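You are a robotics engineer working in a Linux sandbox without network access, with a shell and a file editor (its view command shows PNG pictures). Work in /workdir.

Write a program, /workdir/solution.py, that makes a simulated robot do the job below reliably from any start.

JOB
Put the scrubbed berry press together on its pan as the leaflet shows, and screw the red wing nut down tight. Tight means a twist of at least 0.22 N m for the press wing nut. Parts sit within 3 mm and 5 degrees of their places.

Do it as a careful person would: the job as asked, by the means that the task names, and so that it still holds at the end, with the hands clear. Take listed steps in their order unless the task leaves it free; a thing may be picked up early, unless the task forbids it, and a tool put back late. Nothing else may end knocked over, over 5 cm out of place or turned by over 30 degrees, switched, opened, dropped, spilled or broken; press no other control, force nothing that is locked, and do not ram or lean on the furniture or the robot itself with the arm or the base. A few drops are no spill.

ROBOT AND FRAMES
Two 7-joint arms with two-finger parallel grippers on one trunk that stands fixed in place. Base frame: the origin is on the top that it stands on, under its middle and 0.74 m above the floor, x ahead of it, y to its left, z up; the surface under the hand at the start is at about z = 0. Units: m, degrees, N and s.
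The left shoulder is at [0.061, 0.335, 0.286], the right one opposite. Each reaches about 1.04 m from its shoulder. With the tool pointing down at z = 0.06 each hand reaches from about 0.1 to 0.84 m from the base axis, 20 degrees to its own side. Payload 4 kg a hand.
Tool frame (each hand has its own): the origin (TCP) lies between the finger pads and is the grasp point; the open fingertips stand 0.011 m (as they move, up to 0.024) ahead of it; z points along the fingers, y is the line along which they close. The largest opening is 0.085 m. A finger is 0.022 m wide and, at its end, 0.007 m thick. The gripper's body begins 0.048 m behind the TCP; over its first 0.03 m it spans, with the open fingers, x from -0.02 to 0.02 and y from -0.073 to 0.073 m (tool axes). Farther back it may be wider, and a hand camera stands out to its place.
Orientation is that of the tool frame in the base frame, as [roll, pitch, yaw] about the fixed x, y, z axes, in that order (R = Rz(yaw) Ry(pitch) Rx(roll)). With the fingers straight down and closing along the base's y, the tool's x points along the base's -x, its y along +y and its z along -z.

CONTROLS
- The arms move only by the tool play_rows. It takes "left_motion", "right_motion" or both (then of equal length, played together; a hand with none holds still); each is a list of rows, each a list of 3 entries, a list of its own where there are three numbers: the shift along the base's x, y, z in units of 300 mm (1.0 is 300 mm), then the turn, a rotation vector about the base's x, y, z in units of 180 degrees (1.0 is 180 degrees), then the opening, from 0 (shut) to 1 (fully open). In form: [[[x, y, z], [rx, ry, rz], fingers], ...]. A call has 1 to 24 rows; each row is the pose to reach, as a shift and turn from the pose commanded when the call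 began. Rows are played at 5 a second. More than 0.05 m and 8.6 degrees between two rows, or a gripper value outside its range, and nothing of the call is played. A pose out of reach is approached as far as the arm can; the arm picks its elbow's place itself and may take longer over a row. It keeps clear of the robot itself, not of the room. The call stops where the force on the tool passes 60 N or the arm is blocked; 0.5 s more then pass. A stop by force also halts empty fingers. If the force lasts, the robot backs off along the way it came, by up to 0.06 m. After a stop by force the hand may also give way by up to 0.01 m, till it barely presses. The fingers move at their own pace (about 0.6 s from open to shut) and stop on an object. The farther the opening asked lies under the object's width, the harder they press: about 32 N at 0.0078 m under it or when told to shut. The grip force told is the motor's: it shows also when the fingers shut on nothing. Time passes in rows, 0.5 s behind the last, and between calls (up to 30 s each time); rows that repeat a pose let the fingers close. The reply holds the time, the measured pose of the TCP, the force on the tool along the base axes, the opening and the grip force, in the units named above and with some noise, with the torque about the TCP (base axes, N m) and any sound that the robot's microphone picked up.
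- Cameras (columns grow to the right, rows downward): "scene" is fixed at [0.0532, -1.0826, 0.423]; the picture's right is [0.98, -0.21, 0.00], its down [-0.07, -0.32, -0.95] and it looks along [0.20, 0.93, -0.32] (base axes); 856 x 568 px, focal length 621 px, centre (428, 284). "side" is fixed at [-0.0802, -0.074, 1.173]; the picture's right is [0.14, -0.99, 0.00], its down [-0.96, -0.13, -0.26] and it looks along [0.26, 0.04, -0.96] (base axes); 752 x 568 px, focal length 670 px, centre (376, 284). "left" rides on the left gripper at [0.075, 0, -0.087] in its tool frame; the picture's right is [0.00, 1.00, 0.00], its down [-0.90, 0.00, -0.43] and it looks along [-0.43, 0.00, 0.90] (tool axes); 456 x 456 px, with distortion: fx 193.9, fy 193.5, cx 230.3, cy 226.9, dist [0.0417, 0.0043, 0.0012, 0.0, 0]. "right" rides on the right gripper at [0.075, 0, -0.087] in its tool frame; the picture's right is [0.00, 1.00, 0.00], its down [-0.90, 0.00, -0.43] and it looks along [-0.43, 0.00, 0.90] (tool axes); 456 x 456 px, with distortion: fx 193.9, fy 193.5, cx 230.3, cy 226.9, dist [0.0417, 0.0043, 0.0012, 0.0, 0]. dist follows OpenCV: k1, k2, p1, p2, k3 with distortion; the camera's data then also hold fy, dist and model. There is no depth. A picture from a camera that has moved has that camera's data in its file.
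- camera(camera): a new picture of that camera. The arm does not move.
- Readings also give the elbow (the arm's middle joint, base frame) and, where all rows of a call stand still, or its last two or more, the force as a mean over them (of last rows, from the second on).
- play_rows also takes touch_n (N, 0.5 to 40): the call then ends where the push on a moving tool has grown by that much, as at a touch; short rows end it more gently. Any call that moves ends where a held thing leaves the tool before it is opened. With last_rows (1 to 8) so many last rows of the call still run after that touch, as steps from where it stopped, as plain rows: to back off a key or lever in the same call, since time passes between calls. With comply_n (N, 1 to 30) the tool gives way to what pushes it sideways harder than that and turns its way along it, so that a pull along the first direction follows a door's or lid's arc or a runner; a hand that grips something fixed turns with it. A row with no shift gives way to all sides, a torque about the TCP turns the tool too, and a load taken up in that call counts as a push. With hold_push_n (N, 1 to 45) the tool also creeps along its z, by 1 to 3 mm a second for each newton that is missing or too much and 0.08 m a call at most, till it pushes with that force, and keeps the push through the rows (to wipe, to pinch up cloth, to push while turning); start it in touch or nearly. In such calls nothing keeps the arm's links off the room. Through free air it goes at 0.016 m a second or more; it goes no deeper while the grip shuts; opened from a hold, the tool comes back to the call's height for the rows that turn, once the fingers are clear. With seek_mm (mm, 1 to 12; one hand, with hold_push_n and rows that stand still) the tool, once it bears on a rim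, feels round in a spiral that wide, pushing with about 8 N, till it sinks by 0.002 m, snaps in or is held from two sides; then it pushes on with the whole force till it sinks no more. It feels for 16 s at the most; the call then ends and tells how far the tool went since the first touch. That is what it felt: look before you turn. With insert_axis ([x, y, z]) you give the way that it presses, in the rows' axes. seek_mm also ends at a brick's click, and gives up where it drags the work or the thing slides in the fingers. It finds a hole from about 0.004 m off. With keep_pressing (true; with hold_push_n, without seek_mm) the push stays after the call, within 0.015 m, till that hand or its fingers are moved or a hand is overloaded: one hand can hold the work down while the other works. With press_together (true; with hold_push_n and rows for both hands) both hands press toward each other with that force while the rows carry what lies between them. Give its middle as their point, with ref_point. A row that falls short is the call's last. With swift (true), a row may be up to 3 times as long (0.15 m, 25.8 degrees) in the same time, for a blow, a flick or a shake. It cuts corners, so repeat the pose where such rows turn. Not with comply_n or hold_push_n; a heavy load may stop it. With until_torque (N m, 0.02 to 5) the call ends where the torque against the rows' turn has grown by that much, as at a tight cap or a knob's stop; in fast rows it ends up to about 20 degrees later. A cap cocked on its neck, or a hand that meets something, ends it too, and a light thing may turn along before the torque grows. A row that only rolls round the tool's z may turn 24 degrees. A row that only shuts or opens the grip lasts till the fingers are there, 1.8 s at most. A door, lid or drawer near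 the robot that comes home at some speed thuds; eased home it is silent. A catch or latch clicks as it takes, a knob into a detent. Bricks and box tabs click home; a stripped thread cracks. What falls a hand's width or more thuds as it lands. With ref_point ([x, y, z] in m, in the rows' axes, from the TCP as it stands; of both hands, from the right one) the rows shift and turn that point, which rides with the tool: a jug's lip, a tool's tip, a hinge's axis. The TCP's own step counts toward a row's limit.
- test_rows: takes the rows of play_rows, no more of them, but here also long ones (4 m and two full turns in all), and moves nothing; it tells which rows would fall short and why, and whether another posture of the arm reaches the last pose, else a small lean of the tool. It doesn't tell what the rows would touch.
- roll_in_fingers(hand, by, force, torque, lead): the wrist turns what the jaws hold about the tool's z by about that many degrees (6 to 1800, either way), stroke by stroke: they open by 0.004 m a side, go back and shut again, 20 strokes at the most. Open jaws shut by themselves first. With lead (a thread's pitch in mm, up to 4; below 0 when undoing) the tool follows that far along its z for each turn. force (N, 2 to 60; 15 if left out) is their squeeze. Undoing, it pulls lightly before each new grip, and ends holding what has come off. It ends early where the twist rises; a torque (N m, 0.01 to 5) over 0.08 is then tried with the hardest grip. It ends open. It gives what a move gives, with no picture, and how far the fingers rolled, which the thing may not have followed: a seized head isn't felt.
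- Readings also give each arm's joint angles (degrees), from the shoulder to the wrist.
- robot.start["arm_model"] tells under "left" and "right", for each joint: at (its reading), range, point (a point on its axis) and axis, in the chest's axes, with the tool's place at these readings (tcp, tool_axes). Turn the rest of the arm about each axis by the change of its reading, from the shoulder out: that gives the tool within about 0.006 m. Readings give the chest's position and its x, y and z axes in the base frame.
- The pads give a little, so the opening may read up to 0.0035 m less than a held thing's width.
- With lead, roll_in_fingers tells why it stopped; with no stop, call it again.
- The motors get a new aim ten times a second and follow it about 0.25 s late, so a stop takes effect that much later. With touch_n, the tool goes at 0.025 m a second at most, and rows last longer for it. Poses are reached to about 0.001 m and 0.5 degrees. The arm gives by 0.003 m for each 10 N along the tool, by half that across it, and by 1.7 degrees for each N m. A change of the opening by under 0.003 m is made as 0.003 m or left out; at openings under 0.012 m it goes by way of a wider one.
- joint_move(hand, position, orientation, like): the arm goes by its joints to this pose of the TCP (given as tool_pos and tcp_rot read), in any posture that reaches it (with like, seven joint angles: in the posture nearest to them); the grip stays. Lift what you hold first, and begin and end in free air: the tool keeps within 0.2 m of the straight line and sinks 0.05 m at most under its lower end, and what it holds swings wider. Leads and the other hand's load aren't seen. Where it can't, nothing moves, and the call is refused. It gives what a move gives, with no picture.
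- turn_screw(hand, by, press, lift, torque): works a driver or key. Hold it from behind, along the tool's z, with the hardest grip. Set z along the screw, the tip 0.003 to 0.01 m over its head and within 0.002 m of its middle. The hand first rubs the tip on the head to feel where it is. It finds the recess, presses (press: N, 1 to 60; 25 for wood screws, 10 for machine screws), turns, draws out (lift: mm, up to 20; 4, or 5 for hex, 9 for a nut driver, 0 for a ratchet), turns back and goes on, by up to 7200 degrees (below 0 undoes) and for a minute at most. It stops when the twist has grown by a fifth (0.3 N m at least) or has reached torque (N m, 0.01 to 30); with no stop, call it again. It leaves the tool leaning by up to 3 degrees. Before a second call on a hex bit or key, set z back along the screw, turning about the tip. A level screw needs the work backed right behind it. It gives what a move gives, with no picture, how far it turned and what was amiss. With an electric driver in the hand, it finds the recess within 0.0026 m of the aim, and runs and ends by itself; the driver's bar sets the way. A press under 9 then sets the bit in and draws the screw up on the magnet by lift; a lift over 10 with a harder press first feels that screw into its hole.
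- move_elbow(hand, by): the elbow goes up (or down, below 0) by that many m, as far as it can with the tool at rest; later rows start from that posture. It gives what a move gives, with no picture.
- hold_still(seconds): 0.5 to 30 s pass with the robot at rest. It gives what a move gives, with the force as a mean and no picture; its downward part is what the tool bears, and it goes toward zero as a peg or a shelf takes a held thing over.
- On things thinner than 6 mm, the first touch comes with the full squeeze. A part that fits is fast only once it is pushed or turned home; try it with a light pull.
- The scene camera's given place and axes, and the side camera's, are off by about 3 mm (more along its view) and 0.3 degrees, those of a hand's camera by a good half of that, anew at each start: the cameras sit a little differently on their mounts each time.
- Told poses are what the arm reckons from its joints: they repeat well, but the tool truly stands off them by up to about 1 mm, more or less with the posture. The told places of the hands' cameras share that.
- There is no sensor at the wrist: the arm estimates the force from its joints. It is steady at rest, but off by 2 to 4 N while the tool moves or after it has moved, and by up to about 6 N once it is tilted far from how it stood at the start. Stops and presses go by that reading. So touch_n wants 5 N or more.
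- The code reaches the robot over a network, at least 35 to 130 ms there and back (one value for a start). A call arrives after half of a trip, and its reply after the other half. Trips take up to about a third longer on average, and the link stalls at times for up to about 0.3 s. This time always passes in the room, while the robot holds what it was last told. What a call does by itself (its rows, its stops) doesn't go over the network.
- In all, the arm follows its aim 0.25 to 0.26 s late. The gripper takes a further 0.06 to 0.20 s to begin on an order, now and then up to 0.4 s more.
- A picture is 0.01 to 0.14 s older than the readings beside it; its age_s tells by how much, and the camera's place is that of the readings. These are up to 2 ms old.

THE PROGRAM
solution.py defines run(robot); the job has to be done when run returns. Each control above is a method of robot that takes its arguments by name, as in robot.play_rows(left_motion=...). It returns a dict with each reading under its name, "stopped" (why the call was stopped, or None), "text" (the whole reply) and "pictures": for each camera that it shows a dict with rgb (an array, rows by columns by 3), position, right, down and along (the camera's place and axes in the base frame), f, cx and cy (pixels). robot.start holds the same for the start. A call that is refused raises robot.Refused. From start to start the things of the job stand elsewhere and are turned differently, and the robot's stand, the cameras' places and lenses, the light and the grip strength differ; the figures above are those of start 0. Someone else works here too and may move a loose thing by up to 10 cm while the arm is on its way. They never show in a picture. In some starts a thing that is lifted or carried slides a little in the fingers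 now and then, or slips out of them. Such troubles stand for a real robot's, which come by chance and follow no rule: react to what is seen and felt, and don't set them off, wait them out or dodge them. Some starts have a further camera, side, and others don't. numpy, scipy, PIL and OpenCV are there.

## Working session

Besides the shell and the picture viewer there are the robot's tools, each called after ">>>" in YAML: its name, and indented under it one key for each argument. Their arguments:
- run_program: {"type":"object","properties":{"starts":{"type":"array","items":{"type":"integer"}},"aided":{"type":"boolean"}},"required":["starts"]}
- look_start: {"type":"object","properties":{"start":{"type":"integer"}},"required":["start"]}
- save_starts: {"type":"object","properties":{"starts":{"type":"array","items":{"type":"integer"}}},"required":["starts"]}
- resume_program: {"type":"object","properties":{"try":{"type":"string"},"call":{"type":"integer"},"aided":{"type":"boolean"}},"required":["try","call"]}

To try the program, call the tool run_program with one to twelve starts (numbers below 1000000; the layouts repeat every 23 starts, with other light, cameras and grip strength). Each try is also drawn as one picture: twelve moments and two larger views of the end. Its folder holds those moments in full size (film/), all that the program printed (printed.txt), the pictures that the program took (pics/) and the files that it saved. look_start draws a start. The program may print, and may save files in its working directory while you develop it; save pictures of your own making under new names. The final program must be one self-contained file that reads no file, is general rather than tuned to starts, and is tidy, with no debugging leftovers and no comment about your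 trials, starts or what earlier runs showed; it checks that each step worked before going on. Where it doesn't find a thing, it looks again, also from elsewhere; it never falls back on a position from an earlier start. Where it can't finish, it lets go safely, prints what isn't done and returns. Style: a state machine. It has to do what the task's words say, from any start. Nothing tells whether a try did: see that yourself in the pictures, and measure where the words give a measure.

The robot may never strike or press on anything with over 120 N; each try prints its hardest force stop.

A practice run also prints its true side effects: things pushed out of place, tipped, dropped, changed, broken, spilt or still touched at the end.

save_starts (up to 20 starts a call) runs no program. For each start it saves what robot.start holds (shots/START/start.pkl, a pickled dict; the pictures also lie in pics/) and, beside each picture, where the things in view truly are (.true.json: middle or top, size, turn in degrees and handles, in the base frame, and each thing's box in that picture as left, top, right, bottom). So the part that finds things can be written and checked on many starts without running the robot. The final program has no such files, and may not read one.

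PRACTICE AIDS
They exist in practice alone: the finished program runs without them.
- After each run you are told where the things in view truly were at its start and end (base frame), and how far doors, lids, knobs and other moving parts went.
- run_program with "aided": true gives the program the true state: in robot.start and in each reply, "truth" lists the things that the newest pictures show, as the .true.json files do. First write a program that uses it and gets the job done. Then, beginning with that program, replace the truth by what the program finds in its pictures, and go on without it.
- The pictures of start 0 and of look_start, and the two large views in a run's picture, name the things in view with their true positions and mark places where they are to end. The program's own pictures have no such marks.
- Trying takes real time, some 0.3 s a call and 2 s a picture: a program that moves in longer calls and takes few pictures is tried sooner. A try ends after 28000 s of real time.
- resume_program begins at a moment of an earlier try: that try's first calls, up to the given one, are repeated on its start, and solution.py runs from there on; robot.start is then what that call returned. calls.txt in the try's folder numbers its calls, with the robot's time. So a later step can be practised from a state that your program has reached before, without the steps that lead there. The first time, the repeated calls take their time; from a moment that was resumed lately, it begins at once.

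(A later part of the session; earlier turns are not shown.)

```bash
cd /workdir; cat src/g_arm.py src/h_world.py
```

```text
# ---------------------------------------------------------------- driving the arms

TOUCH = 7.0


class Setback(Exception):
    """A step that did not work as planned."""


class OutOfReach(Setback):
    """A move that the arm could not follow to its end."""


class Readings:
    """The robot, and the newest of each of its readings."""

    def __init__(self, robot):
        self.robot, self.values = robot, dict(robot.start)

    def call(self, control, **arguments):
        try:
            reply = getattr(self.robot, control)(**arguments)
        except self.robot.Refused as refusal:
            raise Setback(f"{control} was refused: {refusal}") from None
        self.values.update(reply)
        return reply


class Arm:
    ROWS_PER_CALL = 24

    def __init__(self, readings, hand):
        self.readings, self.hand = readings, hand
        self.side = 1 if hand == "left" else -1
        self.kinematics = Kinematics(readings.robot.start, hand)
        self.aim, self.grip = self.pose, min(self.opening, FULL_OPENING)
        picture = readings.robot.start["pictures"].get(hand) or self._picture()
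        self.lens = Lens(inverse(self.pose) @ camera_pose(picture))
        self.first_view = View(picture, self.lens, self.pose, self.grip)
        foot = self.kinematics.points[0, :2]
        self.base = Body(Shape(Tube(0, 0.047, 0, 0.2, foot), Tube(0, 0.058, 0.2, 0.33, foot)), np.eye(4))

    def _reading(self, name):
        return np.array(self.readings.values[f"{self.hand}_{name}"], float)

    @property
    def pose(self):
        pose = shift(*self._reading("tool_pos"))
        pose[:3, :3] = Rotation.from_euler("xyz", self._reading("tcp_rot"), degrees=True).as_matrix()
        return pose

    @property
    def height(self):
        return self._reading("tool_pos")[2]

    @property
    def posture(self):
        return np.radians(self._reading("joint angles"))

    @property
    def wrist_turn(self):
        """How far the last joint is turned counterclockwise, as seen from above."""
        return np.degrees(self.posture[6]) * np.sign(self.kinematics.chain(self.posture[None])[2][0, 6, 2])

    @property
    def opening(self):
        return float(self._reading("gripper_width"))

    @property
    def force(self):
        return self._reading("wrist_force")

    @property
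    def torque(self):
        return self._reading("ft_torque")

    def body(self):
        """The whole arm, as it stands now, as an obstacle."""
        (tool,), (points,), _ = self.kinematics.chain(self.posture[None])
        palm = apply(tool, (0, 0, -0.11))
        return Body(Shape(Rod(points[1], points[3], 0.065), Rod(points[3], points[5], 0.06), Rod(points[5], palm, 0.06),
                          Ball(palm, 0.11), Ball(apply(tool, (0, 0, -0.03)), 0.08)), np.eye(4))

    def _picture(self):
        return self.readings.call("camera", camera=self.hand)["pictures"][self.hand]

    def look(self):
        return View(self._picture(), self.lens, self.pose, min(self.opening, FULL_OPENING))

    def _rows(self, poses):
        changes = difference(np.array(poses), self.aim) / [0.3, 0.3, 0.3, 180, 180, 180]
        return [[change[:3].tolist(), change[3:].tolist(), self.grip / FULL_OPENING] for change in changes]

    def _calls(self, goals, stride, sweep, pause):
        """The poses on the way through the goals, in lots that one call can play."""
        poses, start = [], self.aim
        for goal in goals:
            change = difference(goal, start)
            count = int(np.ceil(max(length(change[:3]) / stride, length(change[3:]) / sweep, 1e-6)))
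            poses += [nudged(start, change * step / count) for step in range(1, count + 1)]
            start = goal
        poses += poses[-1:] * pause
        size = min(self.ROWS_PER_CALL, int(170 / sweep))
        return [poses[begin:begin + size] for begin in range(0, len(poses), size)]

    def move(self, *goals, stride=0.04, sweep=7.0, pause=0, **options):
        """Moves along straight lines through the goals; tells why it stopped early, else None."""
        for poses in self._calls(goals, stride, sweep, pause):
            reply = self.readings.call("play_rows", **{f"{self.hand}_motion": self._rows(poses)}, **options)
            short = next((f"{name}: {text}" for name, text in reply.items() if "out of reach" in name), None)
            if reply["stopped"] or short:
                self.aim = self.pose
                return reply["stopped"] or short
            self.aim = poses[-1]
        return None

    def go(self, *goals, **options):
        """A move through free air, which has to arrive."""
        why = self.move(*goals, **options)
        if why:
            raise (OutOfReach if "out of reach" in why else Setback)(why)
        if length(difference(self.aim, self.pose)[:3]) > 0.002:
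            self.aim = self.pose

    def feel(self, *goals, stride=0.005):
        """A slow move that ends at a touch; tells whether there was one."""
        why = self.move(*goals, stride=stride, touch_n=TOUCH)
        if why and "as much as was asked" not in why:
            raise Setback(why)
        return bool(why)

    def settle(self, goal, point):
        """Comes down onto the goal, as judged at a point of the tool frame.

        Friction makes the joints stop short in a way that repeats, so each correction also comes from above.
        """
        for _ in range(3):
            self.aim, above = self.pose, shift(z=0.006) @ goal
            self.go(above, above, goal, stride=0.012, pause=1)
            if length(apply(goal, point) - apply(self.pose, point)) < 0.0005:
                break

    def rise_to(self, height, stride=0.015):
        if self.height < height:
            self.aim = self.pose
            self.go(shift(z=height - self.height) @ self.aim, stride=stride)

    def sink_to(self, height, stride=0.005):
        """Feels its way straight down. A touch is tried once more, as the force estimate may have been wrong."""
        for _ in range(4):
            before = self.height
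            if before < height + 0.001 or not self.feel(shift(z=height - before) @ self.aim, stride=stride):
                return
            if before - self.height < 0.002:
                return
            stride = min(stride, 0.002)

    def twist(self, axis, degrees, sweep, **options):
        """Rolls the tool about the z axis of the pose axis; tells whether the torque stopped it."""
        self.aim = self.pose
        goals = [axis @ turn("z", angle) @ inverse(axis) @ self.aim for angle in np.linspace(0, degrees, 4)[1:]]
        why = self.move(*goals, sweep=sweep, **options)
        self.aim = self.pose
        if why and "the torque grew" not in why:
            raise Setback(why)
        return bool(why)

    def set_opening(self, opening, pause=2):
        self.grip = float(np.clip(opening, 0, FULL_OPENING))
        self.move(self.aim, pause=pause)

    def swing(self, posture):
        """Goes to the posture on a straight line of the joints, in pieces short enough to be taken directly."""
        start = self.posture
        pieces = int(np.ceil((np.abs(posture - start) / np.radians([50, 40, 50, 50, 80, 60, 150])).max() + 1e-9))
        for like in np.linspace(start, posture, pieces + 1)[1:]:
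            goal = self.kinematics.pose(like)
            try:
                why = self.readings.call(
                    "joint_move", hand=self.hand, position=goal[:3, 3].tolist(), like=np.degrees(like).tolist(),
                    orientation=Rotation.from_matrix(goal[:3, :3]).as_euler("xyz", degrees=True).tolist())["stopped"]
            except Setback:
                why = self.move(*self.kinematics.chain(np.linspace(self.posture, like, 7)[1:])[0])
            arrived = not why and length(difference(goal, self.pose)[:3]) < 0.003
            self.aim = goal if arrived else self.pose
            joints = self.kinematics.chain(np.array([self.posture, like]))[1]
            if why or length(joints[1] - joints[0]).max() > 0.1:
                raise Setback(why or "the arm took another posture")


# ---------------------------------------------------------------- planning

HOVER = 0.31
STEEPEST_TILT = 77
RISES = np.array([0, 0.005, 0.008, 0.012, 0.025, 0.04, 0.06, 0.085, 0.115, 0.15, 0.2, 1.0])
# The courses of ways: at each corner the rise, and how far the tool has drawn back toward the wrist.
STRAIGHT = np.array([(0.0, 0.0)])
SLANTED = np.array([(0.006, 0.0), (0.04, 0.04), (0.25, 0.09)])
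FLAT = np.array([(0.002, 0.0), (0.012, 0.06), (0.25, 0.1)])


def tightness(room):
    """From 0 with ample room to 1 with none left; infinite where room lacks."""
    return np.where(room > 0, np.exp(-np.abs(room)), np.inf)


def travel_cost(posture, postures):
    return 0.06 * np.abs(postures - posture) @ [1, 1, 1, 1, 1, 1, 0.5]


@dataclass(eq=False)
class Way:
    """A path between a tool pose and the free air above it, where the arm has the posture top.

    A skew way begins along the faces of the pads, however they lean.
    """
    end: np.ndarray
    course: np.ndarray = field(default_factory=lambda: STRAIGHT)
    skew: bool = False
    cost: float = 0.0
    top: np.ndarray = None

    def at(self, rise):
        rise, closing = min(rise, HOVER - self.end[2, 3]), self.end[:3, 1]
        back = unit(np.cross(closing, UP))
        back *= -np.sign(back @ (self.end[:3, 2] + 0.1 * self.end[:3, 0]))
        aside = -self.skew * closing[2] * closing * [1, 1, 0] / max(1 - closing[2] ** 2, 0.1)
        return shift(*(rise * UP + np.interp(rise, *self.course.T) * back + min(rise, 0.04) * aside)) @ self.end

    def between(self, start, stop):
        """The poses to go through from one rise to another."""
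        corners = [rise for rise in {*self.course[:2, 0], 0.04} if min(start, stop) < rise < max(start, stop)]
        return [self.at(rise) for rise in sorted(corners, reverse=stop < start) + [stop]]


class World:
    """What stands on the bench, as far as it is known. The bench and its pan stand in a corner of the room.

    The last piece of furniture is the leaflet: until that is found, all the room that it could take up.
    """

    CORNER = np.array([0.46, 0.615])
    BERTH = 0.012

    def __init__(self, arms, pan):
        self.pan = pan
        unknown = Body(Shape(Block((0.25, 0.9, 0.27), shift(0.34, 0.1, 0.135))), shift(*pan.pose[:3, 3]))
        self.furniture = [Body(TRUNK, np.eye(4)), *[arm.base for arm in arms], unknown]
        self.resting = {arm: arm.body() for arm in arms}
        self.things = []

    @property
    def bench(self):
        """The middle of the bench and half its sides."""
        return self.pan.pose[:3, 3] + [0.04, 0, 0], (0.4, 0.6)

    def occluders(self, *but):
        return [body for body in (self.pan, *self.furniture, *self.things) if body not in but]

    def gaps(self, spheres, arm, ignore=()):
        """How much room each set of spheres has. What is no part of the job gets a wider berth."""
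        centres, radii = spheres[..., :3], spheres[..., 3]
        nearest = (self.pan.pose[:2, 3] + self.CORNER - centres[..., :2]).min(axis=-1) - self.BERTH
        wide = self.furniture + [body for other, body in self.resting.items() if other is not arm]
        for body in (*wide, self.pan, *self.things):
            if body not in ignore:
                distance = body.distance(centres, radii + 0.06) - (self.BERTH if body in wide else 0.0005)
                nearest = np.minimum(nearest, distance)
        over_bench = (centres[..., 2] - 1.3 * radii).min(axis=-1) + 0.002
        return np.minimum((nearest - radii).min(axis=-1), np.where(over_bench > 0, np.inf, over_bench))

    def hand_room(self, arm, tools, carried, ignore=()):
        """The room about what rides with the tool, 1 being a fair amount."""
        spheres = np.broadcast_to(carried, tools.shape[:-2] + carried.shape).copy()
        spheres[..., :3] = carried[:, :3] @ np.swapaxes(tools[..., :3, :3], -1, -2) + tools[..., None, :3, 3]
        return self.gaps(spheres, arm, ignore) / 0.008

    def link_room(self, arm, postures):
        """The room about the arm's links, 1 being a fair amount."""
        hand, links = arm.kinematics.spheres(postures, hand_spheres(FULL_OPENING)[::3])
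        upper_arm = links[:, None, :7]
        own = length(hand[:, :, None, :3] - upper_arm[..., :3]) - hand[:, :, None, 3] - upper_arm[..., 3] + 0.01
        return np.minimum(self.gaps(links[:, 3:], arm, [arm.base]), own.min(axis=(1, 2))) / 0.025

    def posture_risk(self, arm, postures):
        straight_wrist = np.exp(-np.abs(postures[:, 5]) / 0.25)
        return (tightness(self.link_room(arm, postures)) + tightness((arm.kinematics.leeway(postures) - 3) / 10)
                + straight_wrist)

    def best_posture(self, arm, goals, carried):
        """The safest near posture that holds one of the goals, or None."""
        postures, which = arm.kinematics.solutions(goals)
        if not len(postures):
            return None
        costs = (tightness(self.hand_room(arm, goals, carried))[which] + self.posture_risk(arm, postures)
                 + travel_cost(arm.posture, postures))
        return postures[costs.argmin()] if np.isfinite(costs.min()) else None

    def best_way(self, arm, ways, loads, start):
        """The best of the ways for an arm that comes from the posture start, or None.

        Each load is a set of spheres that ride with the tool from some height up, and the bodies that it may touch.
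        """
        ways = [way for way in ways if angle_between(way.end[:3, 2], -UP) < STEEPEST_TILT]
        if not ways:
            return None
        paths = np.array([[way.at(rise) for rise in RISES] for way in ways])
        rooms = [np.where(paths[..., 2, 3] < lowest, np.inf, self.hand_room(arm, paths, spheres, ignore))
                 for spheres, lowest, ignore in loads]
        costs = tightness(np.min(rooms, axis=(0, 2))) + [0.3 * way.course.any() for way in ways]
        free = np.flatnonzero(np.isfinite(costs))
        if not len(free):
            return None
        postures, which = arm.kinematics.solutions(paths[free, 0])
        if not len(postures):
            return None
        which, risks = free[which], self.posture_risk(arm, postures)
        for goals in paths[which][:, [5, 7, 9, 10, 11]].swapaxes(0, 1):
            before, postures = postures, arm.kinematics.follow(postures, goals, 3)
            smooth = arm.kinematics.reaches(postures, goals) & (np.abs(postures - before).max(axis=1) < 0.7)
            risks = np.maximum(risks, np.where(smooth, self.posture_risk(arm, postures), np.inf))
        costs = costs[which] + risks + travel_cost(start, postures)
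        best = costs.argmin()
        return replace(ways[which[best]], cost=costs[best], top=postures[best]) if np.isfinite(costs[best]) else None

    def route(self, arm, goal, carried):
        """Postures to swing through, the goal last. Near its ends the route may be as tight as they are."""
        kinematics, ends = arm.kinematics, np.array([arm.posture, goal])

        def rooms(postures):
            tools = kinematics.chain(postures)[0]
            return np.minimum(self.hand_room(arm, tools, carried), self.link_room(arm, postures)), tools[:, 2, 3]

        end_rooms, end_heights = rooms(ends)
        usual = np.clip(end_rooms.min() - 0.1, 0.2, 0.9)

        def toward(a, b):
            """The posture b if the line from a to it is clear, else a point short of the first obstacle."""
            postures = np.linspace(a, b, int(np.abs(b - a).max() / 0.07) + 3)
            room, heights = rooms(postures)
            near_ends = (end_rooms - 0.3 + np.abs(postures[:, None] - ends).max(axis=2)).min(axis=1)
            blocked = (room < np.minimum(usual, near_ends)) | (heights < end_heights.min() - 0.03)
            return postures[int(0.7 * blocked.argmax())] if blocked.any() else b

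        def shortened(path):
            farthest = next((i for i in range(len(path) - 1, 1, -1) if toward(path[0], path[i]) is path[i]), 1)
            return [path[farthest]] + (shortened(path[farthest:]) if farthest < len(path) - 1 else [])

        if toward(ends[0], goal) is goal:
            return [goal]
        random = np.random.default_rng(0)
        trees = [[[ends[0]]], [[goal]]]
        for attempt in range(1000):
            near, far = trees[attempt % 2], trees[1 - attempt % 2]
            spread = np.radians([30, 20, 30, 20, 30, 25, 40]) * min(0.4 + attempt / 150, 2.5)
            via = np.clip(ends[0] + random.random(7) * (goal - ends[0]) + spread * random.normal(size=7),
                          kinematics.low + 0.1, kinematics.high - 0.1)
            branch = min(near, key=lambda path: length(path[-1] - via))
            via = toward(branch[-1], via)
            if length(via - branch[-1]) > 0.1:
                near.append(branch + [via])
                other = min(far, key=lambda path: length(path[-1] - via))
                if toward(via, other[-1]) is other[-1]:
                    path = branch + [via] + other[::-1]
                    return shortened(path[::-1] if attempt % 2 else path)
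        raise Setback("no way leads there")
```

```bash
cd /workdir; sed -n 1,345p src/j_job.py
```

```text
# ---------------------------------------------------------------- the job

OPEN_HAND = hand_spheres(FULL_OPENING)
PARKED = np.radians([0, -30, 0, 55, 0, 55])
RELEASE_PLAY = 0.008
SEATED_WITHIN = 0.0035
PROBES = 0.001 * np.array([(0, 0, 0), (2, 0, 0), (-2, 0, 0), (0, 1.5, 0), (0, -1.5, 0), (4, 0, 0), (-4, 0, 0),
                           (6, 0, 0), (-6, 0, 0)])
SNUG_TORQUE = 0.2
TIGHT_TORQUE = 0.4
MOST_STROKES = 45
SETBACKS_PER_SEAT = 14
LOOK_HEIGHT = 0.135


@dataclass(eq=False)
class Part(Body):
    kind: Kind = None
    seat: Seat = None

    @property
    def leaning(self):
        return not self.upright and not laid_down(self.kind, self)

    def spheres(self, frame):
        """The part as spheres in a frame that has this pose in the part's own."""
        points = self.shape.points[::len(self.shape.points) // 90 + 1]
        return np.pad(apply(inverse(frame), points), ((0, 0), (0, 1)), constant_values=0.001)


@dataclass(eq=False)
class Task:
    """One trip of a part to a seat. While the part is carried, hold is the tool's pose in the part's frame.

    foot is where the part's origin is thought to be, and searched lists where it was looked for in vain.
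    For the nut, strokes counts the turns of the wrist, and torque is what the last of them ran up against.
    """
    part: Part
    seat: Seat
    arm: Arm
    grip: Grip
    way: Way
    foot: np.ndarray
    hold: np.ndarray = None
    searched: list = field(default_factory=list)
    setbacks: int = 0
    strokes: int = 0
    torque: float = 0.0

    @property
    def rise(self):
        """How far the hand is above the end of its way."""
        return self.arm.height - self.way.end[2, 3]

    @property
    def gripped(self):
        return abs(self.arm.opening - self.grip.width) < min(0.004, self.grip.width / 2)


class Job:
    """The state machine. Each state is a method that returns the next state, or raises a Setback."""

    def __init__(self, robot):
        self.readings = Readings(robot)
        self.arms = [Arm(self.readings, hand) for hand in ("left", "right")]
        self.views = [arm.first_view for arm in self.arms]
        self.world = self.rack = self.task = self.active = None
        self.parts, self.pans, self.mishaps = [], {}, Counter()
        self.setbacks = 0

    def run(self):
        for view in self.views:
            learn_cast(view)
        state = self.locate_pan
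        while state != self.finish and self.setbacks < SETBACKS_PER_SEAT:
            try:
                state = state()
            except Setback as setback:
                print(f"Setback in {state.__name__}: {setback}")
                self.setbacks += 1
                if self.task:
                    state = self.recover
        self.finish()

    @property
    def open_seats(self):
        return [seat for seat in SEATS if not any(part.seat is seat for part in self.parts)]

    # ------------------------------------------------------------ getting about

    def travel(self, arm, posture, carried=OPEN_HAND):
        if self.active not in (None, arm):
            self.park(self.active)
        self.active = arm
        for via in self.world.route(arm, posture, carried):
            arm.swing(via)

    def park(self, arm):
        self.travel(arm, np.append(PARKED, np.clip(arm.posture[6], -2, 2)))
        self.world.resting[arm], self.active = arm.body(), None

    def retreat(self):
        """Takes the hand up into free air, as far as the arm goes: along its way if it is on that, else straight up."""
        arm, way, rise = self.active or self.task.arm, self.task.way, self.task.rise
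        offset = arm.pose[:3, 3] - way.at(rise)[:3, 3]
        with suppress(OutOfReach):
            if length(offset) < 0.02:
                arm.aim = arm.pose
                arm.go(*[shift(*(offset + pose[:3, 3] - arm.pose[:3, 3])) @ arm.pose for pose in way.between(rise, 1)],
                       stride=0.015)
            arm.rise_to(HOVER - 0.001)

    def look_from(self, arms, eye, azimuths=range(0, 360, 30), tilts=(10, 25)):
        """A view from the point eye by the first of the arms that gets there, in a list; else an empty list."""
        for arm in arms:
            goals = np.array([aimed(azimuth, tilt) for azimuth in azimuths for tilt in tilts])
            goals[:, :3, 3] = eye - goals[:, :3, :3] @ arm.lens.mount[:3, 3]
            posture = self.world.best_posture(arm, goals, OPEN_HAND)
            if posture is not None:
                self.travel(arm, posture)
                if arm.opening < FULL_OPENING - 0.01:
                    arm.set_opening(FULL_OPENING)
                return [arm.look()]
        return []

    def look_about(self, arms, point, radius, height):
        """Views from up to four sides of the point, from other ones after each setback."""
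        eyes = [apply(turn("z", 35 * self.setbacks + azimuth), (radius, 0, height)) for azimuth in range(0, 360, 90)]
        return [view for eye in eyes for view in self.look_from(arms, point * [1, 1, 0] + eye, tilts=[10])]

    def look_over_side(self, arm):
        """Views of the arm's half of the bench, from other places after each setback."""
        centre = self.world.pan.pose[:3, 3] + apply(turn("z", 140 * self.setbacks), (0.04 * bool(self.setbacks), 0, 0))
        return [view for x, y in ((-0.15, 0.2), (0.1, 0.2), (0.13, 0.42), (-0.07, 0.45))
                for view in self.look_from([arm], centre + [x, arm.side * y, 0.42])]

    # ------------------------------------------------------------ planning

    def way_to_seat(self, arm, seat, grip, hold, start):
        turns = STRAINER.turns if seat.any_turn else seat.kind.turns
        ways = [Way(end) for end in self.world.pan.pose @ seat.pose @ turns @ hold]
        return self.world.best_way(arm, ways, [(hand_spheres(grip.width + RELEASE_PLAY), 0, ())], start)

    def way_to_part(self, arm, part, grip, courses):
        """The best way for the open hand to the part, and back with it.

        The part may touch what it touches now, and a stave may slide along what it stands at or leans on.
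        """
        ends = part.pose @ part.kind.turns @ grip.pose
        if part.pose[2, 2] > 0.9 and part.pose[2, 3] > 0.003:
            courses = STRAIGHT, SLANTED + [0.104, 0]
        free = self.world.gaps(part.spheres(inverse(part.pose))[:, None], arm, [part]) > 0.003
        height = ends[:, 2, 3].max()
        loads = [(hand_spheres(grip.width + grip.play), 0, ()), (OPEN_HAND, max(height + 0.059, LOOK_HEIGHT), ())]
        if not part.upright:
            loads.append((hand_spheres(grip.width), 0, [part]))
        ways = [Way(end, course, skew=True) for end in ends for course in courses]
        if free.any():
            slack = 0.007 if part.leaning or part in self.racked() else 0.001 * min(self.setbacks, 5)
            loads.append((part.spheres(grip.pose)[free] - [0, 0, 0, slack], height + 0.007, [part]))
        return self.world.best_way(arm, ways, loads, arm.posture)

    def picks(self, parts, grips, courses):
        """The ways to grip one of the parts, each as (cost, part, arm, grip, way)."""
        found = []
        for part, (rank, grip), arm in itertools.product(parts, enumerate(grips), self.arms):
            way = self.way_to_part(arm, part, grip, courses)
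            if way:
                habit = 0.2 * min(rank, 6) + 0.3 * (arm is not self.active) + 0.4 * self.mishaps[part, arm, grip]
                found.append((way.cost + habit, part, arm, grip, way))
        return found

    def free_spots(self, part):
        """The roomiest and nearest points of the bare bench, some on either side of the pan."""
        centre, spots = self.world.pan.pose[:3, 3], []
        points = grid((0.38, centre[1]), (0.2, 0.44), 0.04).reshape(-1, 3)
        room = np.min([body.distance(points + 0.03 * UP) for body in self.world.occluders(part)], 0) - part.shape.radius
        merits = np.minimum(room, 0.1) - 0.05 * length(points - part.middle) - 0.05 * length(points - centre)
        for best in np.argsort(-merits):
            if room[best] > 0.02 and all(length(points[best] - spot) > 0.1 for spot in spots):
                spots.append(points[best])
        sides = [spot[1] > centre[1] for spot in spots]
        return [spot for rank, spot in enumerate(spots) if rank < 4 or sides[:rank].count(sides[rank]) < 2]

    def standing_room(self, part):
        """Seats to stand the part on for a while: for a stave the free slots of the rack."""
        to_pan = inverse(self.world.pan.pose)
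        if part.kind is NUT and not part.upright:
            return [Seat(NUT, to_pan @ shift(*spot) @ turn("z", angle) @ ON_ITS_RIM, 0.0, short=0.002)
                    for spot in self.free_spots(part) for angle in range(0, 360, 45)]
        if part.kind is not STAVE:
            return [Seat(part.kind, to_pan @ shift(*spot), 0.0, True, 0.005) for spot in self.free_spots(part)]
        others = self.world.occluders(part, self.rack)
        return [Seat(STAVE, to_pan @ slot, slot[2, 3] + SLOT_DEPTH) for slot in self.rack.pose @ SLOTS
                if min(body.distance(apply(slot, STAVE.shape.points)).min() for body in others) > 0.003]

    def lying_room(self, part):
        """Seats to lay a toppled part on, from which it can be picked up with a grip that would stand it up."""
        kind, to_pan = part.kind, inverse(self.world.pan.pose)
        seats = [Seat(kind, to_pan @ shift(*spot) @ turn("z", angle) @ lying, lying[2, 3], short=0.01)
                 for spot in self.free_spots(part) for angle in range(0, 360, 60) for lying in kind.lying]
        return [seat for seat in seats if not part.upright and any(
            self.way_to_seat(arm, seat, grip, grip.pose, arm.posture)
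            for grip in kind.spare_grips + kind.grips for arm in self.arms)]

    def best_task(self, picks, seats):
        """The best of the picks that also leads to one of the seats that there are for its part, or None."""
        best_cost, best, seats = np.inf, None, cache(seats)
        for cost, part, arm, grip, way in sorted(picks, key=first):
            for seat in seats(part) if cost + 0.4 < best_cost else ():
                onward = self.way_to_seat(arm, seat, grip, grip.pose, way.top)
                if onward and cost + onward.cost < best_cost:
                    best_cost, best = cost + onward.cost, Task(part, seat, arm, grip, way, part.pose[:3, 3])
        return best

    def task_for(self, parts, seat):
        """A trip of one of the parts to the seat, or else to where it can be gripped anew; or None."""
        kind, courses = seat.kind, (STRAIGHT, SLANTED, FLAT)
        task = self.best_task(self.picks(parts, kind.grips, courses[:2]), lambda part: [seat])
        if task:
            return task
        picks = self.picks(parts, kind.spare_grips + kind.grips, courses)
        return (self.best_task(picks, self.standing_room)
                or self.best_task(picks + self.picks(parts, kind.lying_grips, courses), self.lying_room))

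    def clearing_task(self, wanted, seat):
        """A trip that takes away a neighbour which keeps the hands from the wanted part, or None."""
        world, things = self.world, self.world.things
        neighbours = sorted((part for part in self.parts if not part.seat and part.kind not in (seat.kind, STAVE)),
                            key=lambda part: length(part.middle - wanted.middle))
        for count, neighbour in enumerate(neighbours[:4], 1):
            world.things = [thing for thing in things if thing not in neighbours[:count]]
            freed = self.task_for([wanted], seat)
            world.things = things
            if freed:
                picks = self.picks([neighbour], neighbour.kind.grips + neighbour.kind.spare_grips, (STRAIGHT, SLANTED))
                return self.best_task(picks, lambda part: [
                    spot for spot in self.standing_room(part)
                    if length((world.pan.pose @ spot.pose)[:3, 3] - wanted.middle) > 0.22])
        return None

    # ------------------------------------------------------------ looking

    def racked(self):
        """For each slot of the rack the stave that stands in it, or None."""
        staves = [part for part in self.parts
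                  if part.kind is STAVE and part.pose[2, 2] > 0.98 and part in self.world.things]
        return [next((stave for stave in staves if length(stave.pose[:3, 3] - slot[:3, 3]) < 0.005), None)
                for slot in self.rack.pose @ SLOTS]

    def sight_rack(self, views):
        """Corrects the rack's place by the views, and with it the staves in it."""
        racked = self.racked()
        rack = Body(rack_shape([stave and inverse(self.rack.pose) @ stave.pose for stave in racked]), self.rack.pose)
        self.rack.pose = relocated(rack, views, self.world.occluders(self.rack, *racked), turning=1).pose
        for stave, slot in zip(racked, self.rack.pose @ SLOTS):
            if stave:
                stave.pose = leaned(stave, slot, views, self.world.occluders(stave))

    def sight(self, part, views):
        """Corrects the part's place by the views; tells whether the last of them shows it there.

        A stave has little outline against the others, so it is placed by the rack that it stands in.
        """
        others, sure = self.world.occluders(part), part.kind.sure
        if part.kind is STRAINER and not part.upright:
            wall, _ = sieve_wall(views[:1], part.middle, others)
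            return wall is not None and length((wall - apply(part.pose, SIEVE_MIDDLE))[:2]) < 0.008
        if part in self.racked():
            self.sight_rack(views)
            found, sure = part, sure / 2
        elif part.leaning:
            found = refined(part, views, (0.001,) * 3 + (1,) * 3, others)
        else:
            found = relocated(part, views, others, turning=3 * bool(part.kind.period or not part.upright))
        seen = support(found, views[-1:], others)[0] > sure
        if seen:
            part.pose = found.pose
        return seen

    def sight_pushed(self, views):
        """Corrects the places of standing parts that the views show a short way off: a falling part may push them."""
        for part in self.parts:
            near, others = nearest_views(part.middle, views), self.world.occluders(part)
            loose = part in self.world.things and not part.seat and part.upright and part.kind not in (STAVE, STRAINER)
            if loose and len(near) > 1 and support(part, near, others)[0] < part.kind.sure - 0.1:
                found = relocated(part, near, others, turning=3 * bool(part.kind.period), within=0.03)
                if support(found, near, others)[0] > part.kind.sure + 0.1:
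                    part.pose = found.pose

    def pan_in(self, views, *held):
        """The pan as these views show it, which share their errors with all else that is measured in them."""
        spread = 0.0005, 0.0005, 0.0003, 0, 0, 0.1
        return refined(self.pans[self.active], views, spread, (*self.world.things, *held), reaches=(2.5, 2))

    def measure(self):
        """Takes the held part's place in the hand from a picture; gives the pan as the same picture shows it.

        A part that was picked up toppled may also sit turned between the pads.
        """
        task = self.task
        view = task.arm.look()
        held = slid(Body(task.part.shape, view.tool @ inverse(task.hold)), view)
        pivot = apply(view.tool, (0, 0, fingertip(task.grip.width) - 0.005))
        if not task.part.upright:
            held = swung(held, view, pivot)
        if task.part.kind is HOOP:
            held = sagged(held, view, pivot)
        task.hold = inverse(held.pose) @ view.tool
        return self.pan_in([view], held)

    def is_seated(self, part, seat, views):
        """Whether the part has the seat's pose, with a margin for what a picture can't tell."""
        others = self.world.occluders(part)
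        if part.kind is HOOP and likeliest(HOOP, [part, *cocked(part, views, others)], views, others) is not part:
            return False
        errors = difference(part.pose @ part.kind.turns, self.pan_in(views).pose @ seat.pose)
        turned = length(errors[:, 3:5] if seat.any_turn or not part.kind.period else errors[:, 3:]).min()
        return length(errors[0, :3]) < 0.0022 and turned < 4

    # ------------------------------------------------------------ the states that find things

    def locate_pan(self):
        """Finds the pan, from where the hands are or else from higher up."""
        if self.setbacks:
            for arm in self.arms:
                roll = 60 * np.sign(arm.posture[6])
                arm.go(shift(z=min(0.05, 0.5 - arm.height)) @ arm.aim @ turn("z", roll))
                self.views.append(arm.look())
        pan = find_pan(self.views)
        if not pan:
            raise Setback("the pan was not found")
        self.world, self.views, self.setbacks = World(self.arms, pan), [], 0
        return self.survey

    def survey(self):
        """Measures the pan with each hand's camera, and takes pictures of the whole bench."""
        world, pan_views = self.world, []
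        centre = world.pan.pose[:3, 3]
        self.park(self.arms[1])
        for arm in self.arms:
            outward, near = heading(centre - arm.kinematics.shoulder) + 13 * self.setbacks * (-1) ** self.setbacks, []
            for swing, tilt, height in ((-110, 0, 0.33), (-40, 15, 0.4), (40, 0, 0.33), (110, 15, 0.4)):
```

```bash
cd /workdir; sed -n 346,700p src/j_job.py
```

```text
                azimuth = outward + swing * arm.side
                eye = centre + apply(turn("z", azimuth), (0 if tilt else 0.06, 0, height))
                near += self.look_from([arm], eye, azimuth + np.array([-10, 0, 10]), [tilt])
            if len(near) < 3:
                raise Setback("the pan could not be seen from enough sides")
            self.pans[arm] = calibrate(arm.lens, world.pan, near)
            pan_views += near
            self.views += near + self.look_over_side(arm)
        turned = turn_to_outlet(self.pans[arm], pan_views)
        if turned is None:
            raise Setback("the pan's outlet was not found")
        self.pans = {arm: Body(PAN, pan.pose @ turned) for arm, pan in self.pans.items()}
        world.pan, self.setbacks = self.pans[arm], 0
        return self.take_stock

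    def take_stock(self):
        """Finds the leaflet, the rack and the loose parts in the pictures, after a setback in more of them."""
        world = self.world
        for arm in self.arms[::-1] if self.setbacks else ():
            self.views += self.look_over_side(arm)
        world.things, parts = [], []
        leaflet = find_leaflet(self.views, world.pan)
        if leaflet:
            world.furniture[-1] = leaflet
        elif self.setbacks < 2:
            raise Setback("the leaflet was not found")
        for kind in (FULL_RACK, PRESS_PLATE, NUT, COLLAR, SPACER, HOOP, DRAIN_PLATE, STRAINER):
            count = max(1, sum(seat.kind is kind for seat in SEATS))
            found = candidates(kind, self.views, *world.bench, world.occluders(), count)
            if len(found) < count:
                raise Setback(f"the {kind.name} was not found")
            if kind is FULL_RACK:
                self.rack = Body(RACK, found[0].pose)
                parts += [Part(STAVE.shape, self.rack.pose @ slot, STAVE) for slot in SLOTS]
            else:
                parts += [Part(kind.shape, body.pose, kind) for body in found]
            world.things = [self.rack] + parts
        self.parts, self.views, self.setbacks = parts, [], 0
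        return self.choose

    def other_place(self, arms, views):
        """Where to look for the lost part next: in turns where the whole bench looks most like it, and where it was."""
        task = self.task
        task.searched.append(task.foot)
        if len(task.searched) % 3 == 0:
            return task.searched[0]
        views = views + [view for arm in arms for view in self.look_over_side(arm)]
        query = task.part.kind, views, *self.world.bench, self.world.occluders()
        places = [body.middle for body in candidates(*query, 1)]
        places += [cell for _, cell in itertools.islice(patches(*query, lying=task.part.kind is STRAINER), 6)]
        return next((place for place in places if length(place - task.searched).min() > 0.03), task.part.pose[:3, 3])

    def fallen_strainer(self, arms, views):
        """The strainer if a near look shows it on its side where the views have something like it, else None."""
        others = self.world.occluders()
        _, spot = next(patches(STRAINER, views, self.task.foot, 0.16, others, lying=True), (0, self.task.foot))
        near = self.look_about(arms, spot, 0.03, 0.18)
        return lying_strainer(near, spot, others) if near else None

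    def search(self):
        """Looks for a part that may not be where it was thought to be: first nearby, then all over the bench."""
        task, part, kind, world = self.task, self.task.part, self.task.part.kind, self.world
        if part in world.things:
            world.things.remove(part)
        arms, others = sorted(self.arms, key=lambda arm: arm is not task.arm), world.occluders()
        views = self.look_about(arms, task.foot, 0.1, 0.35)
        self.sight_pushed(views)
        found, in_slots = candidates(kind, views, task.foot, 0.16, others, 1), []
        if len(views) > 1:
            found.append(relocated(Body(part.shape, part.pose), views, others, 3 * bool(kind.period), 0.006))
        if kind is NUT:
            found += candidates(kind, views, task.foot, 0.16, others, 1, lying=True)
        if kind is HOOP:
            home = Body(part.shape, world.pan.pose @ task.seat.pose)
            found += [home, *cocked(home, views, others)]
        if len(views) > 1 and kind is STAVE:
            self.sight_rack(views)
            found += toppled(kind, views, task.foot, others)
            in_slots = [refined(Body(part.shape, slot @ lean), views, (0.0005, 0.0005, 0, 0.5, 0.5, 0.5), others, (2,))
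                        for stave, slot in zip(self.racked(), self.rack.pose @ SLOTS) for lean in LEANS if not stave]
        fallen = kind is STRAINER and self.fallen_strainer(arms, views)
        body = fallen or likeliest(kind, found, views, others, in_slots)
        if not body:
            task.foot = self.other_place(arms, views)
            raise Setback(f"the {kind.name} was not found")
        part.pose = body.pose
        world.things.append(part)
        if kind is STAVE:
            self.sight_rack(views)
        if task.seat in SEATS[:-1] and self.is_seated(part, task.seat, views):
            part.seat, self.setbacks = task.seat, 0
        return self.choose

    # ------------------------------------------------------------ the states that move a part

    def choose(self):
        """Plans the trip that fills the next seat, or else one that prepares for it.

        A part that leans goes first, since it may lean on the others.
        """
        if not self.open_seats:
            return self.finish
        seat = self.open_seats[0]
        loose = [part for part in self.parts if part.kind is seat.kind and not part.seat]
        leaning = [part for part in loose if part.leaning and part not in self.racked()]
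        task = self.task_for(leaning, seat) or self.task_for(loose, seat) or self.clearing_task(loose[0], seat)
        if not task:
            raise Setback(f"no grip on the {seat.kind.name}")
        self.task = task
        if task.seat is not seat:
            self.setbacks += 1
            self.mishaps[task.part, task.arm, task.grip] += 1
        return self.approach

    def approach(self):
        """Brings the open fingers about the part, looking at it on the way."""
        part, arm, way = self.task.part, self.task.arm, self.task.way
        self.travel(arm, way.top)
        hold, rise, views = inverse(part.pose) @ way.end, max(0.06, LOOK_HEIGHT - way.end[2, 3]), []
        arm.grip = FULL_OPENING
        arm.go(*way.between(1, rise), pause=1)
        for lower in (0.045, 0.0, 0.0):
            views.append(arm.look())
            if not self.sight(part, views):
                raise Setback(f"the {part.kind.name} is not where it was")
            if part.kind is HOOP and len(views) == 1:
                part.pose = turned_to_lugs(part, views, self.world.occluders(part))
            if length(difference(part.pose @ hold, way.end)[3:]) > 20:
                self.retreat()
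                self.setbacks += 1
                return self.choose
            way.end, arm.grip = part.pose @ hold, self.task.grip.width + self.task.grip.play
            if rise > lower and arm.feel(way.at(rise), *way.between(rise, lower)):
                raise Setback(f"the hand met something on its way to the {part.kind.name}")
            rise = lower
        if length(way.end[:3, 3] - arm.pose[:3, 3]) > 0.001:
            arm.aim = arm.pose
            arm.go(way.end, pause=1)
        return self.grasp

    def grasp(self):
        """Grips the part and lifts it. The pads square it up, save for shifts along them and a turn between them."""
        task, arm = self.task, self.task.arm
        arm.set_opening(0)
        if not task.gripped:
            raise Setback(f"the {task.part.kind.name} is not between the fingers")
        error = difference(inverse(task.way.end) @ arm.pose, np.eye(4)) * [1, 0, 1, 0, 1, 0]
        task.hold = inverse(task.part.pose) @ task.way.end @ nudged(np.eye(4), error)
        self.world.things.remove(task.part)
        arm.go(*task.way.between(0, 0.04), stride=0.01)
        arm.go(*task.way.between(0.04, 1))
        return self.carry

    def carry(self):
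        """Brings the held part to just over its guide and lines it up."""
        task, arm, seat = self.task, self.task.arm, self.task.seat
        way = self.way_to_seat(arm, seat, task.grip, task.hold, arm.posture)
        if not way:
            raise Setback(f"no way to the seat of the {seat.kind.name}")
        task.way = way
        self.travel(arm, way.top, np.vstack([hand_spheres(task.grip.width), task.part.spheres(task.hold)]))
        turned = heading((inverse(self.world.pan.pose @ seat.pose) @ way.end @ inverse(task.hold))[:2, 0])
        entry = seat.entry - seat.pose[2, 3]
        arm.go(way.at(entry + 0.04), pause=1)
        for rise in (entry + 0.018, entry + 0.008):
            way.end = self.measure().pose @ seat.pose @ turn("z", turned) @ task.hold
            arm.settle(way.at(rise), inverse(task.hold)[:3, 3])
        return self.insert

    def insert(self):
        """Lowers the part until it rests on its seat. Where it catches on a rim, it is tried a little to the side."""
        task, arm, way = self.task, self.task.arm, self.task.way
        place, entry = way.end @ inverse(task.hold), task.seat.entry - task.seat.pose[2, 3]
        for probe in apply(turn("z", heading(way.end[:2, 1]) + 90), PROBES):
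            if probe.any():
                way.end = shift(*probe) @ place @ task.hold
                arm.rise_to(way.end[2, 3] + entry + 0.005)
                arm.settle(way.at(entry + 0.005), inverse(task.hold)[:3, 3])
            arm.sink_to(way.end[2, 3] + entry - 0.006, stride=0.0015)
            if task.rise < entry - 0.004:
                arm.sink_to(way.end[2, 3] - 0.004)
            if task.rise > task.seat.short + SEATED_WITHIN:
                self.measure()
                way.end = shift(*probe) @ place @ task.hold
            if task.rise <= task.seat.short + SEATED_WITHIN:
                task.part.pose, task.hold = way.end @ inverse(task.hold), None
                task.foot = task.part.pose[:3, 3]
                self.world.things.append(task.part)
                return self.screw if task.seat is SEATS[-1] else self.release
        raise Setback(f"the {task.part.kind.name} did not go home")

    def release(self):
        task, arm = self.task, self.task.arm
        arm.set_opening(task.grip.width + RELEASE_PLAY)
        arm.go(Way(arm.aim, skew=True).at(0.04), stride=0.01)
        arm.grip = min(task.grip.width + 0.03, FULL_OPENING)
        arm.go(shift(z=0.03) @ arm.aim, pause=1)
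        return self.check

    def check(self):
        """Makes sure from a picture that the part has stayed where it was put."""
        task = self.task
        views = [task.arm.look()]
        seen = self.sight(task.part, views)
        task.arm.go(task.way.at(1))
        if task.seat not in SEATS:
            return self.choose if seen and not task.part.leaning else self.search
        if not seen or not self.is_seated(task.part, task.seat, views):
            raise Setback(f"the {task.part.kind.name} is not seen in its place")
        task.part.seat, self.setbacks = task.seat, 0
        return self.choose

    # ------------------------------------------------------------ the states that screw the nut down

    def screw(self):
        """Turns the nut by its hub for as far as the wrist can roll, or till it runs snug."""
        task, arm = self.task, self.task.arm
        task.strokes, task.torque = task.strokes + 1, 0.0
        if task.strokes > MOST_STROKES:
            raise Setback("the wing nut does not go down")
        stroke = max(arm.wrist_turn + 140, 0)
        if arm.twist(task.part.pose, -stroke, 4, hold_push_n=4, until_torque=SNUG_TORQUE):
            task.torque = SNUG_TORQUE
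        return self.inspect_nut

    def tighten(self):
        """The hub would slip between the pads, so the fingers stay just clear of it and drive the wings."""
        task, arm = self.task, self.task.arm
        task.torque = 0.0
        if arm.twist(task.part.pose, -70, 1, until_torque=TIGHT_TORQUE + 0.05) and abs(arm.torque[2]) > TIGHT_TORQUE:
            task.torque = abs(arm.torque[2])
        return self.inspect_nut

    def inspect_nut(self):
        """Lifts the hand off the nut and looks how that stands. A torque counts only once the nut is down."""
        task, arm, nut = self.task, self.task.arm, self.task.part
        arm.set_opening(task.grip.width + task.grip.play)
        arm.rise_to(task.way.end[2, 3] + 0.042)
        views, others, bottom = [arm.look()], self.world.occluders(nut), task.seat.pose[2, 3]
        poses = [shift(*nut.pose[:2, 3], bottom + 0.006) @ turn("z", angle) for angle in range(0, NUT.period, 5)]
        found = best_placement(nut.shape, poses, (0, 0.008), 0.002, views, others, turn("x", 90)[:3, :3])
        found = refined(found, views, (0, 0, 0.003, 0, 0, 3), others)
        if support(found, views, others)[0] < NUT.sure:
            arm.twist(nut.pose, -30 * np.sign(arm.wrist_turn), 7)
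            raise Setback("the wing nut is not seen on the spindle")
        nut.pose = found.pose
        if nut.pose[2, 3] > bottom + SEATED_WITHIN:
            task.torque = 0.0
        if task.torque < TIGHT_TORQUE:
            return self.regrip
        nut.seat = task.seat
        arm.rise_to(HOVER)
        return self.choose

    def regrip(self):
        """Rolls the wrist back and brings the fingers about the nut's hub again."""
        task, arm, nut = self.task, self.task.arm, self.task.part
        back = 70 - arm.wrist_turn
        back += wrapped(heading(nut.pose[:2, 0]) - heading(arm.pose[:2, 0]) - back, NUT.period)
        arm.twist(nut.pose, back, 7)
        goal = min(nut.pose @ NUT.turns @ NUT.grips[0].pose, key=lambda pose: length(difference(pose, arm.pose)[3:]))
        if arm.feel(shift(z=0.025) @ goal, goal):
            raise Setback("the hand met something on its way to the wing nut")
        arm.set_opening(task.grip.width + 0.004 if task.torque else 0)
        return self.tighten if task.torque else self.screw

    # ------------------------------------------------------------ the states for trouble, and the last ones

    def holds_part(self):
        return bool(self.task) and self.task.hold is not None and self.task.gripped

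    def recover(self):
        """Takes the hand up into free air, and goes on from what it still holds."""
        task, arm = self.task, self.task.arm
        if task.strokes:
            return self.inspect_nut
        task.setbacks += 1
        self.mishaps[task.part, arm, task.grip] += 1
        if self.holds_part():
            self.retreat()
            return self.put_aside if task.setbacks > 1 else self.carry
        if task.hold is not None:
            task.foot = (arm.pose @ inverse(task.hold))[:3, 3]
            task.part.pose, task.hold = task.way.end @ inverse(task.hold), None
        if arm.grip == 0:
            arm.set_opening(task.grip.width + RELEASE_PLAY)
        self.retreat()
        return self.choose if task.part.seat else self.search

    def put_aside(self):
        """Sends the held part to a free place instead of its seat."""
        task = self.task
        for seats in (self.standing_room(task.part), self.lying_room(task.part)):
            ways = [(self.way_to_seat(task.arm, seat, task.grip, task.hold, task.arm.posture), seat)
                    for seat in seats if not np.allclose(seat.pose, task.seat.pose)]
            ways = [(way.cost, seat) for way, seat in ways if way]
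            if ways:
                task.seat = min(ways, key=first)[1]
                break
        return self.carry

    def finish(self):
        """Sets down what the hand may still hold, clears the hand away and tells how things stand."""
        with suppress(Setback):
            if self.holds_part():
                self.retreat()
                self.put_aside()
                self.carry()
        with suppress(Setback):
            if self.holds_part():
                self.task.arm.sink_to(0.02)
            if self.active:
                self.active.set_opening(self.active.opening + RELEASE_PLAY)
                self.active.rise_to(HOVER)
                self.park(self.active)
        left = Counter(seat.kind.name for seat in self.open_seats)
        if left:
            print("Not done. Not in place: " + ", ".join(f"{count} x {name}" for name, count in left.items()) + ".")
        else:
            print(f"The press is put together. Its wing nut is down and took {self.task.torque:.2f} N m.")


def run(robot):
    Job(robot).run()
```

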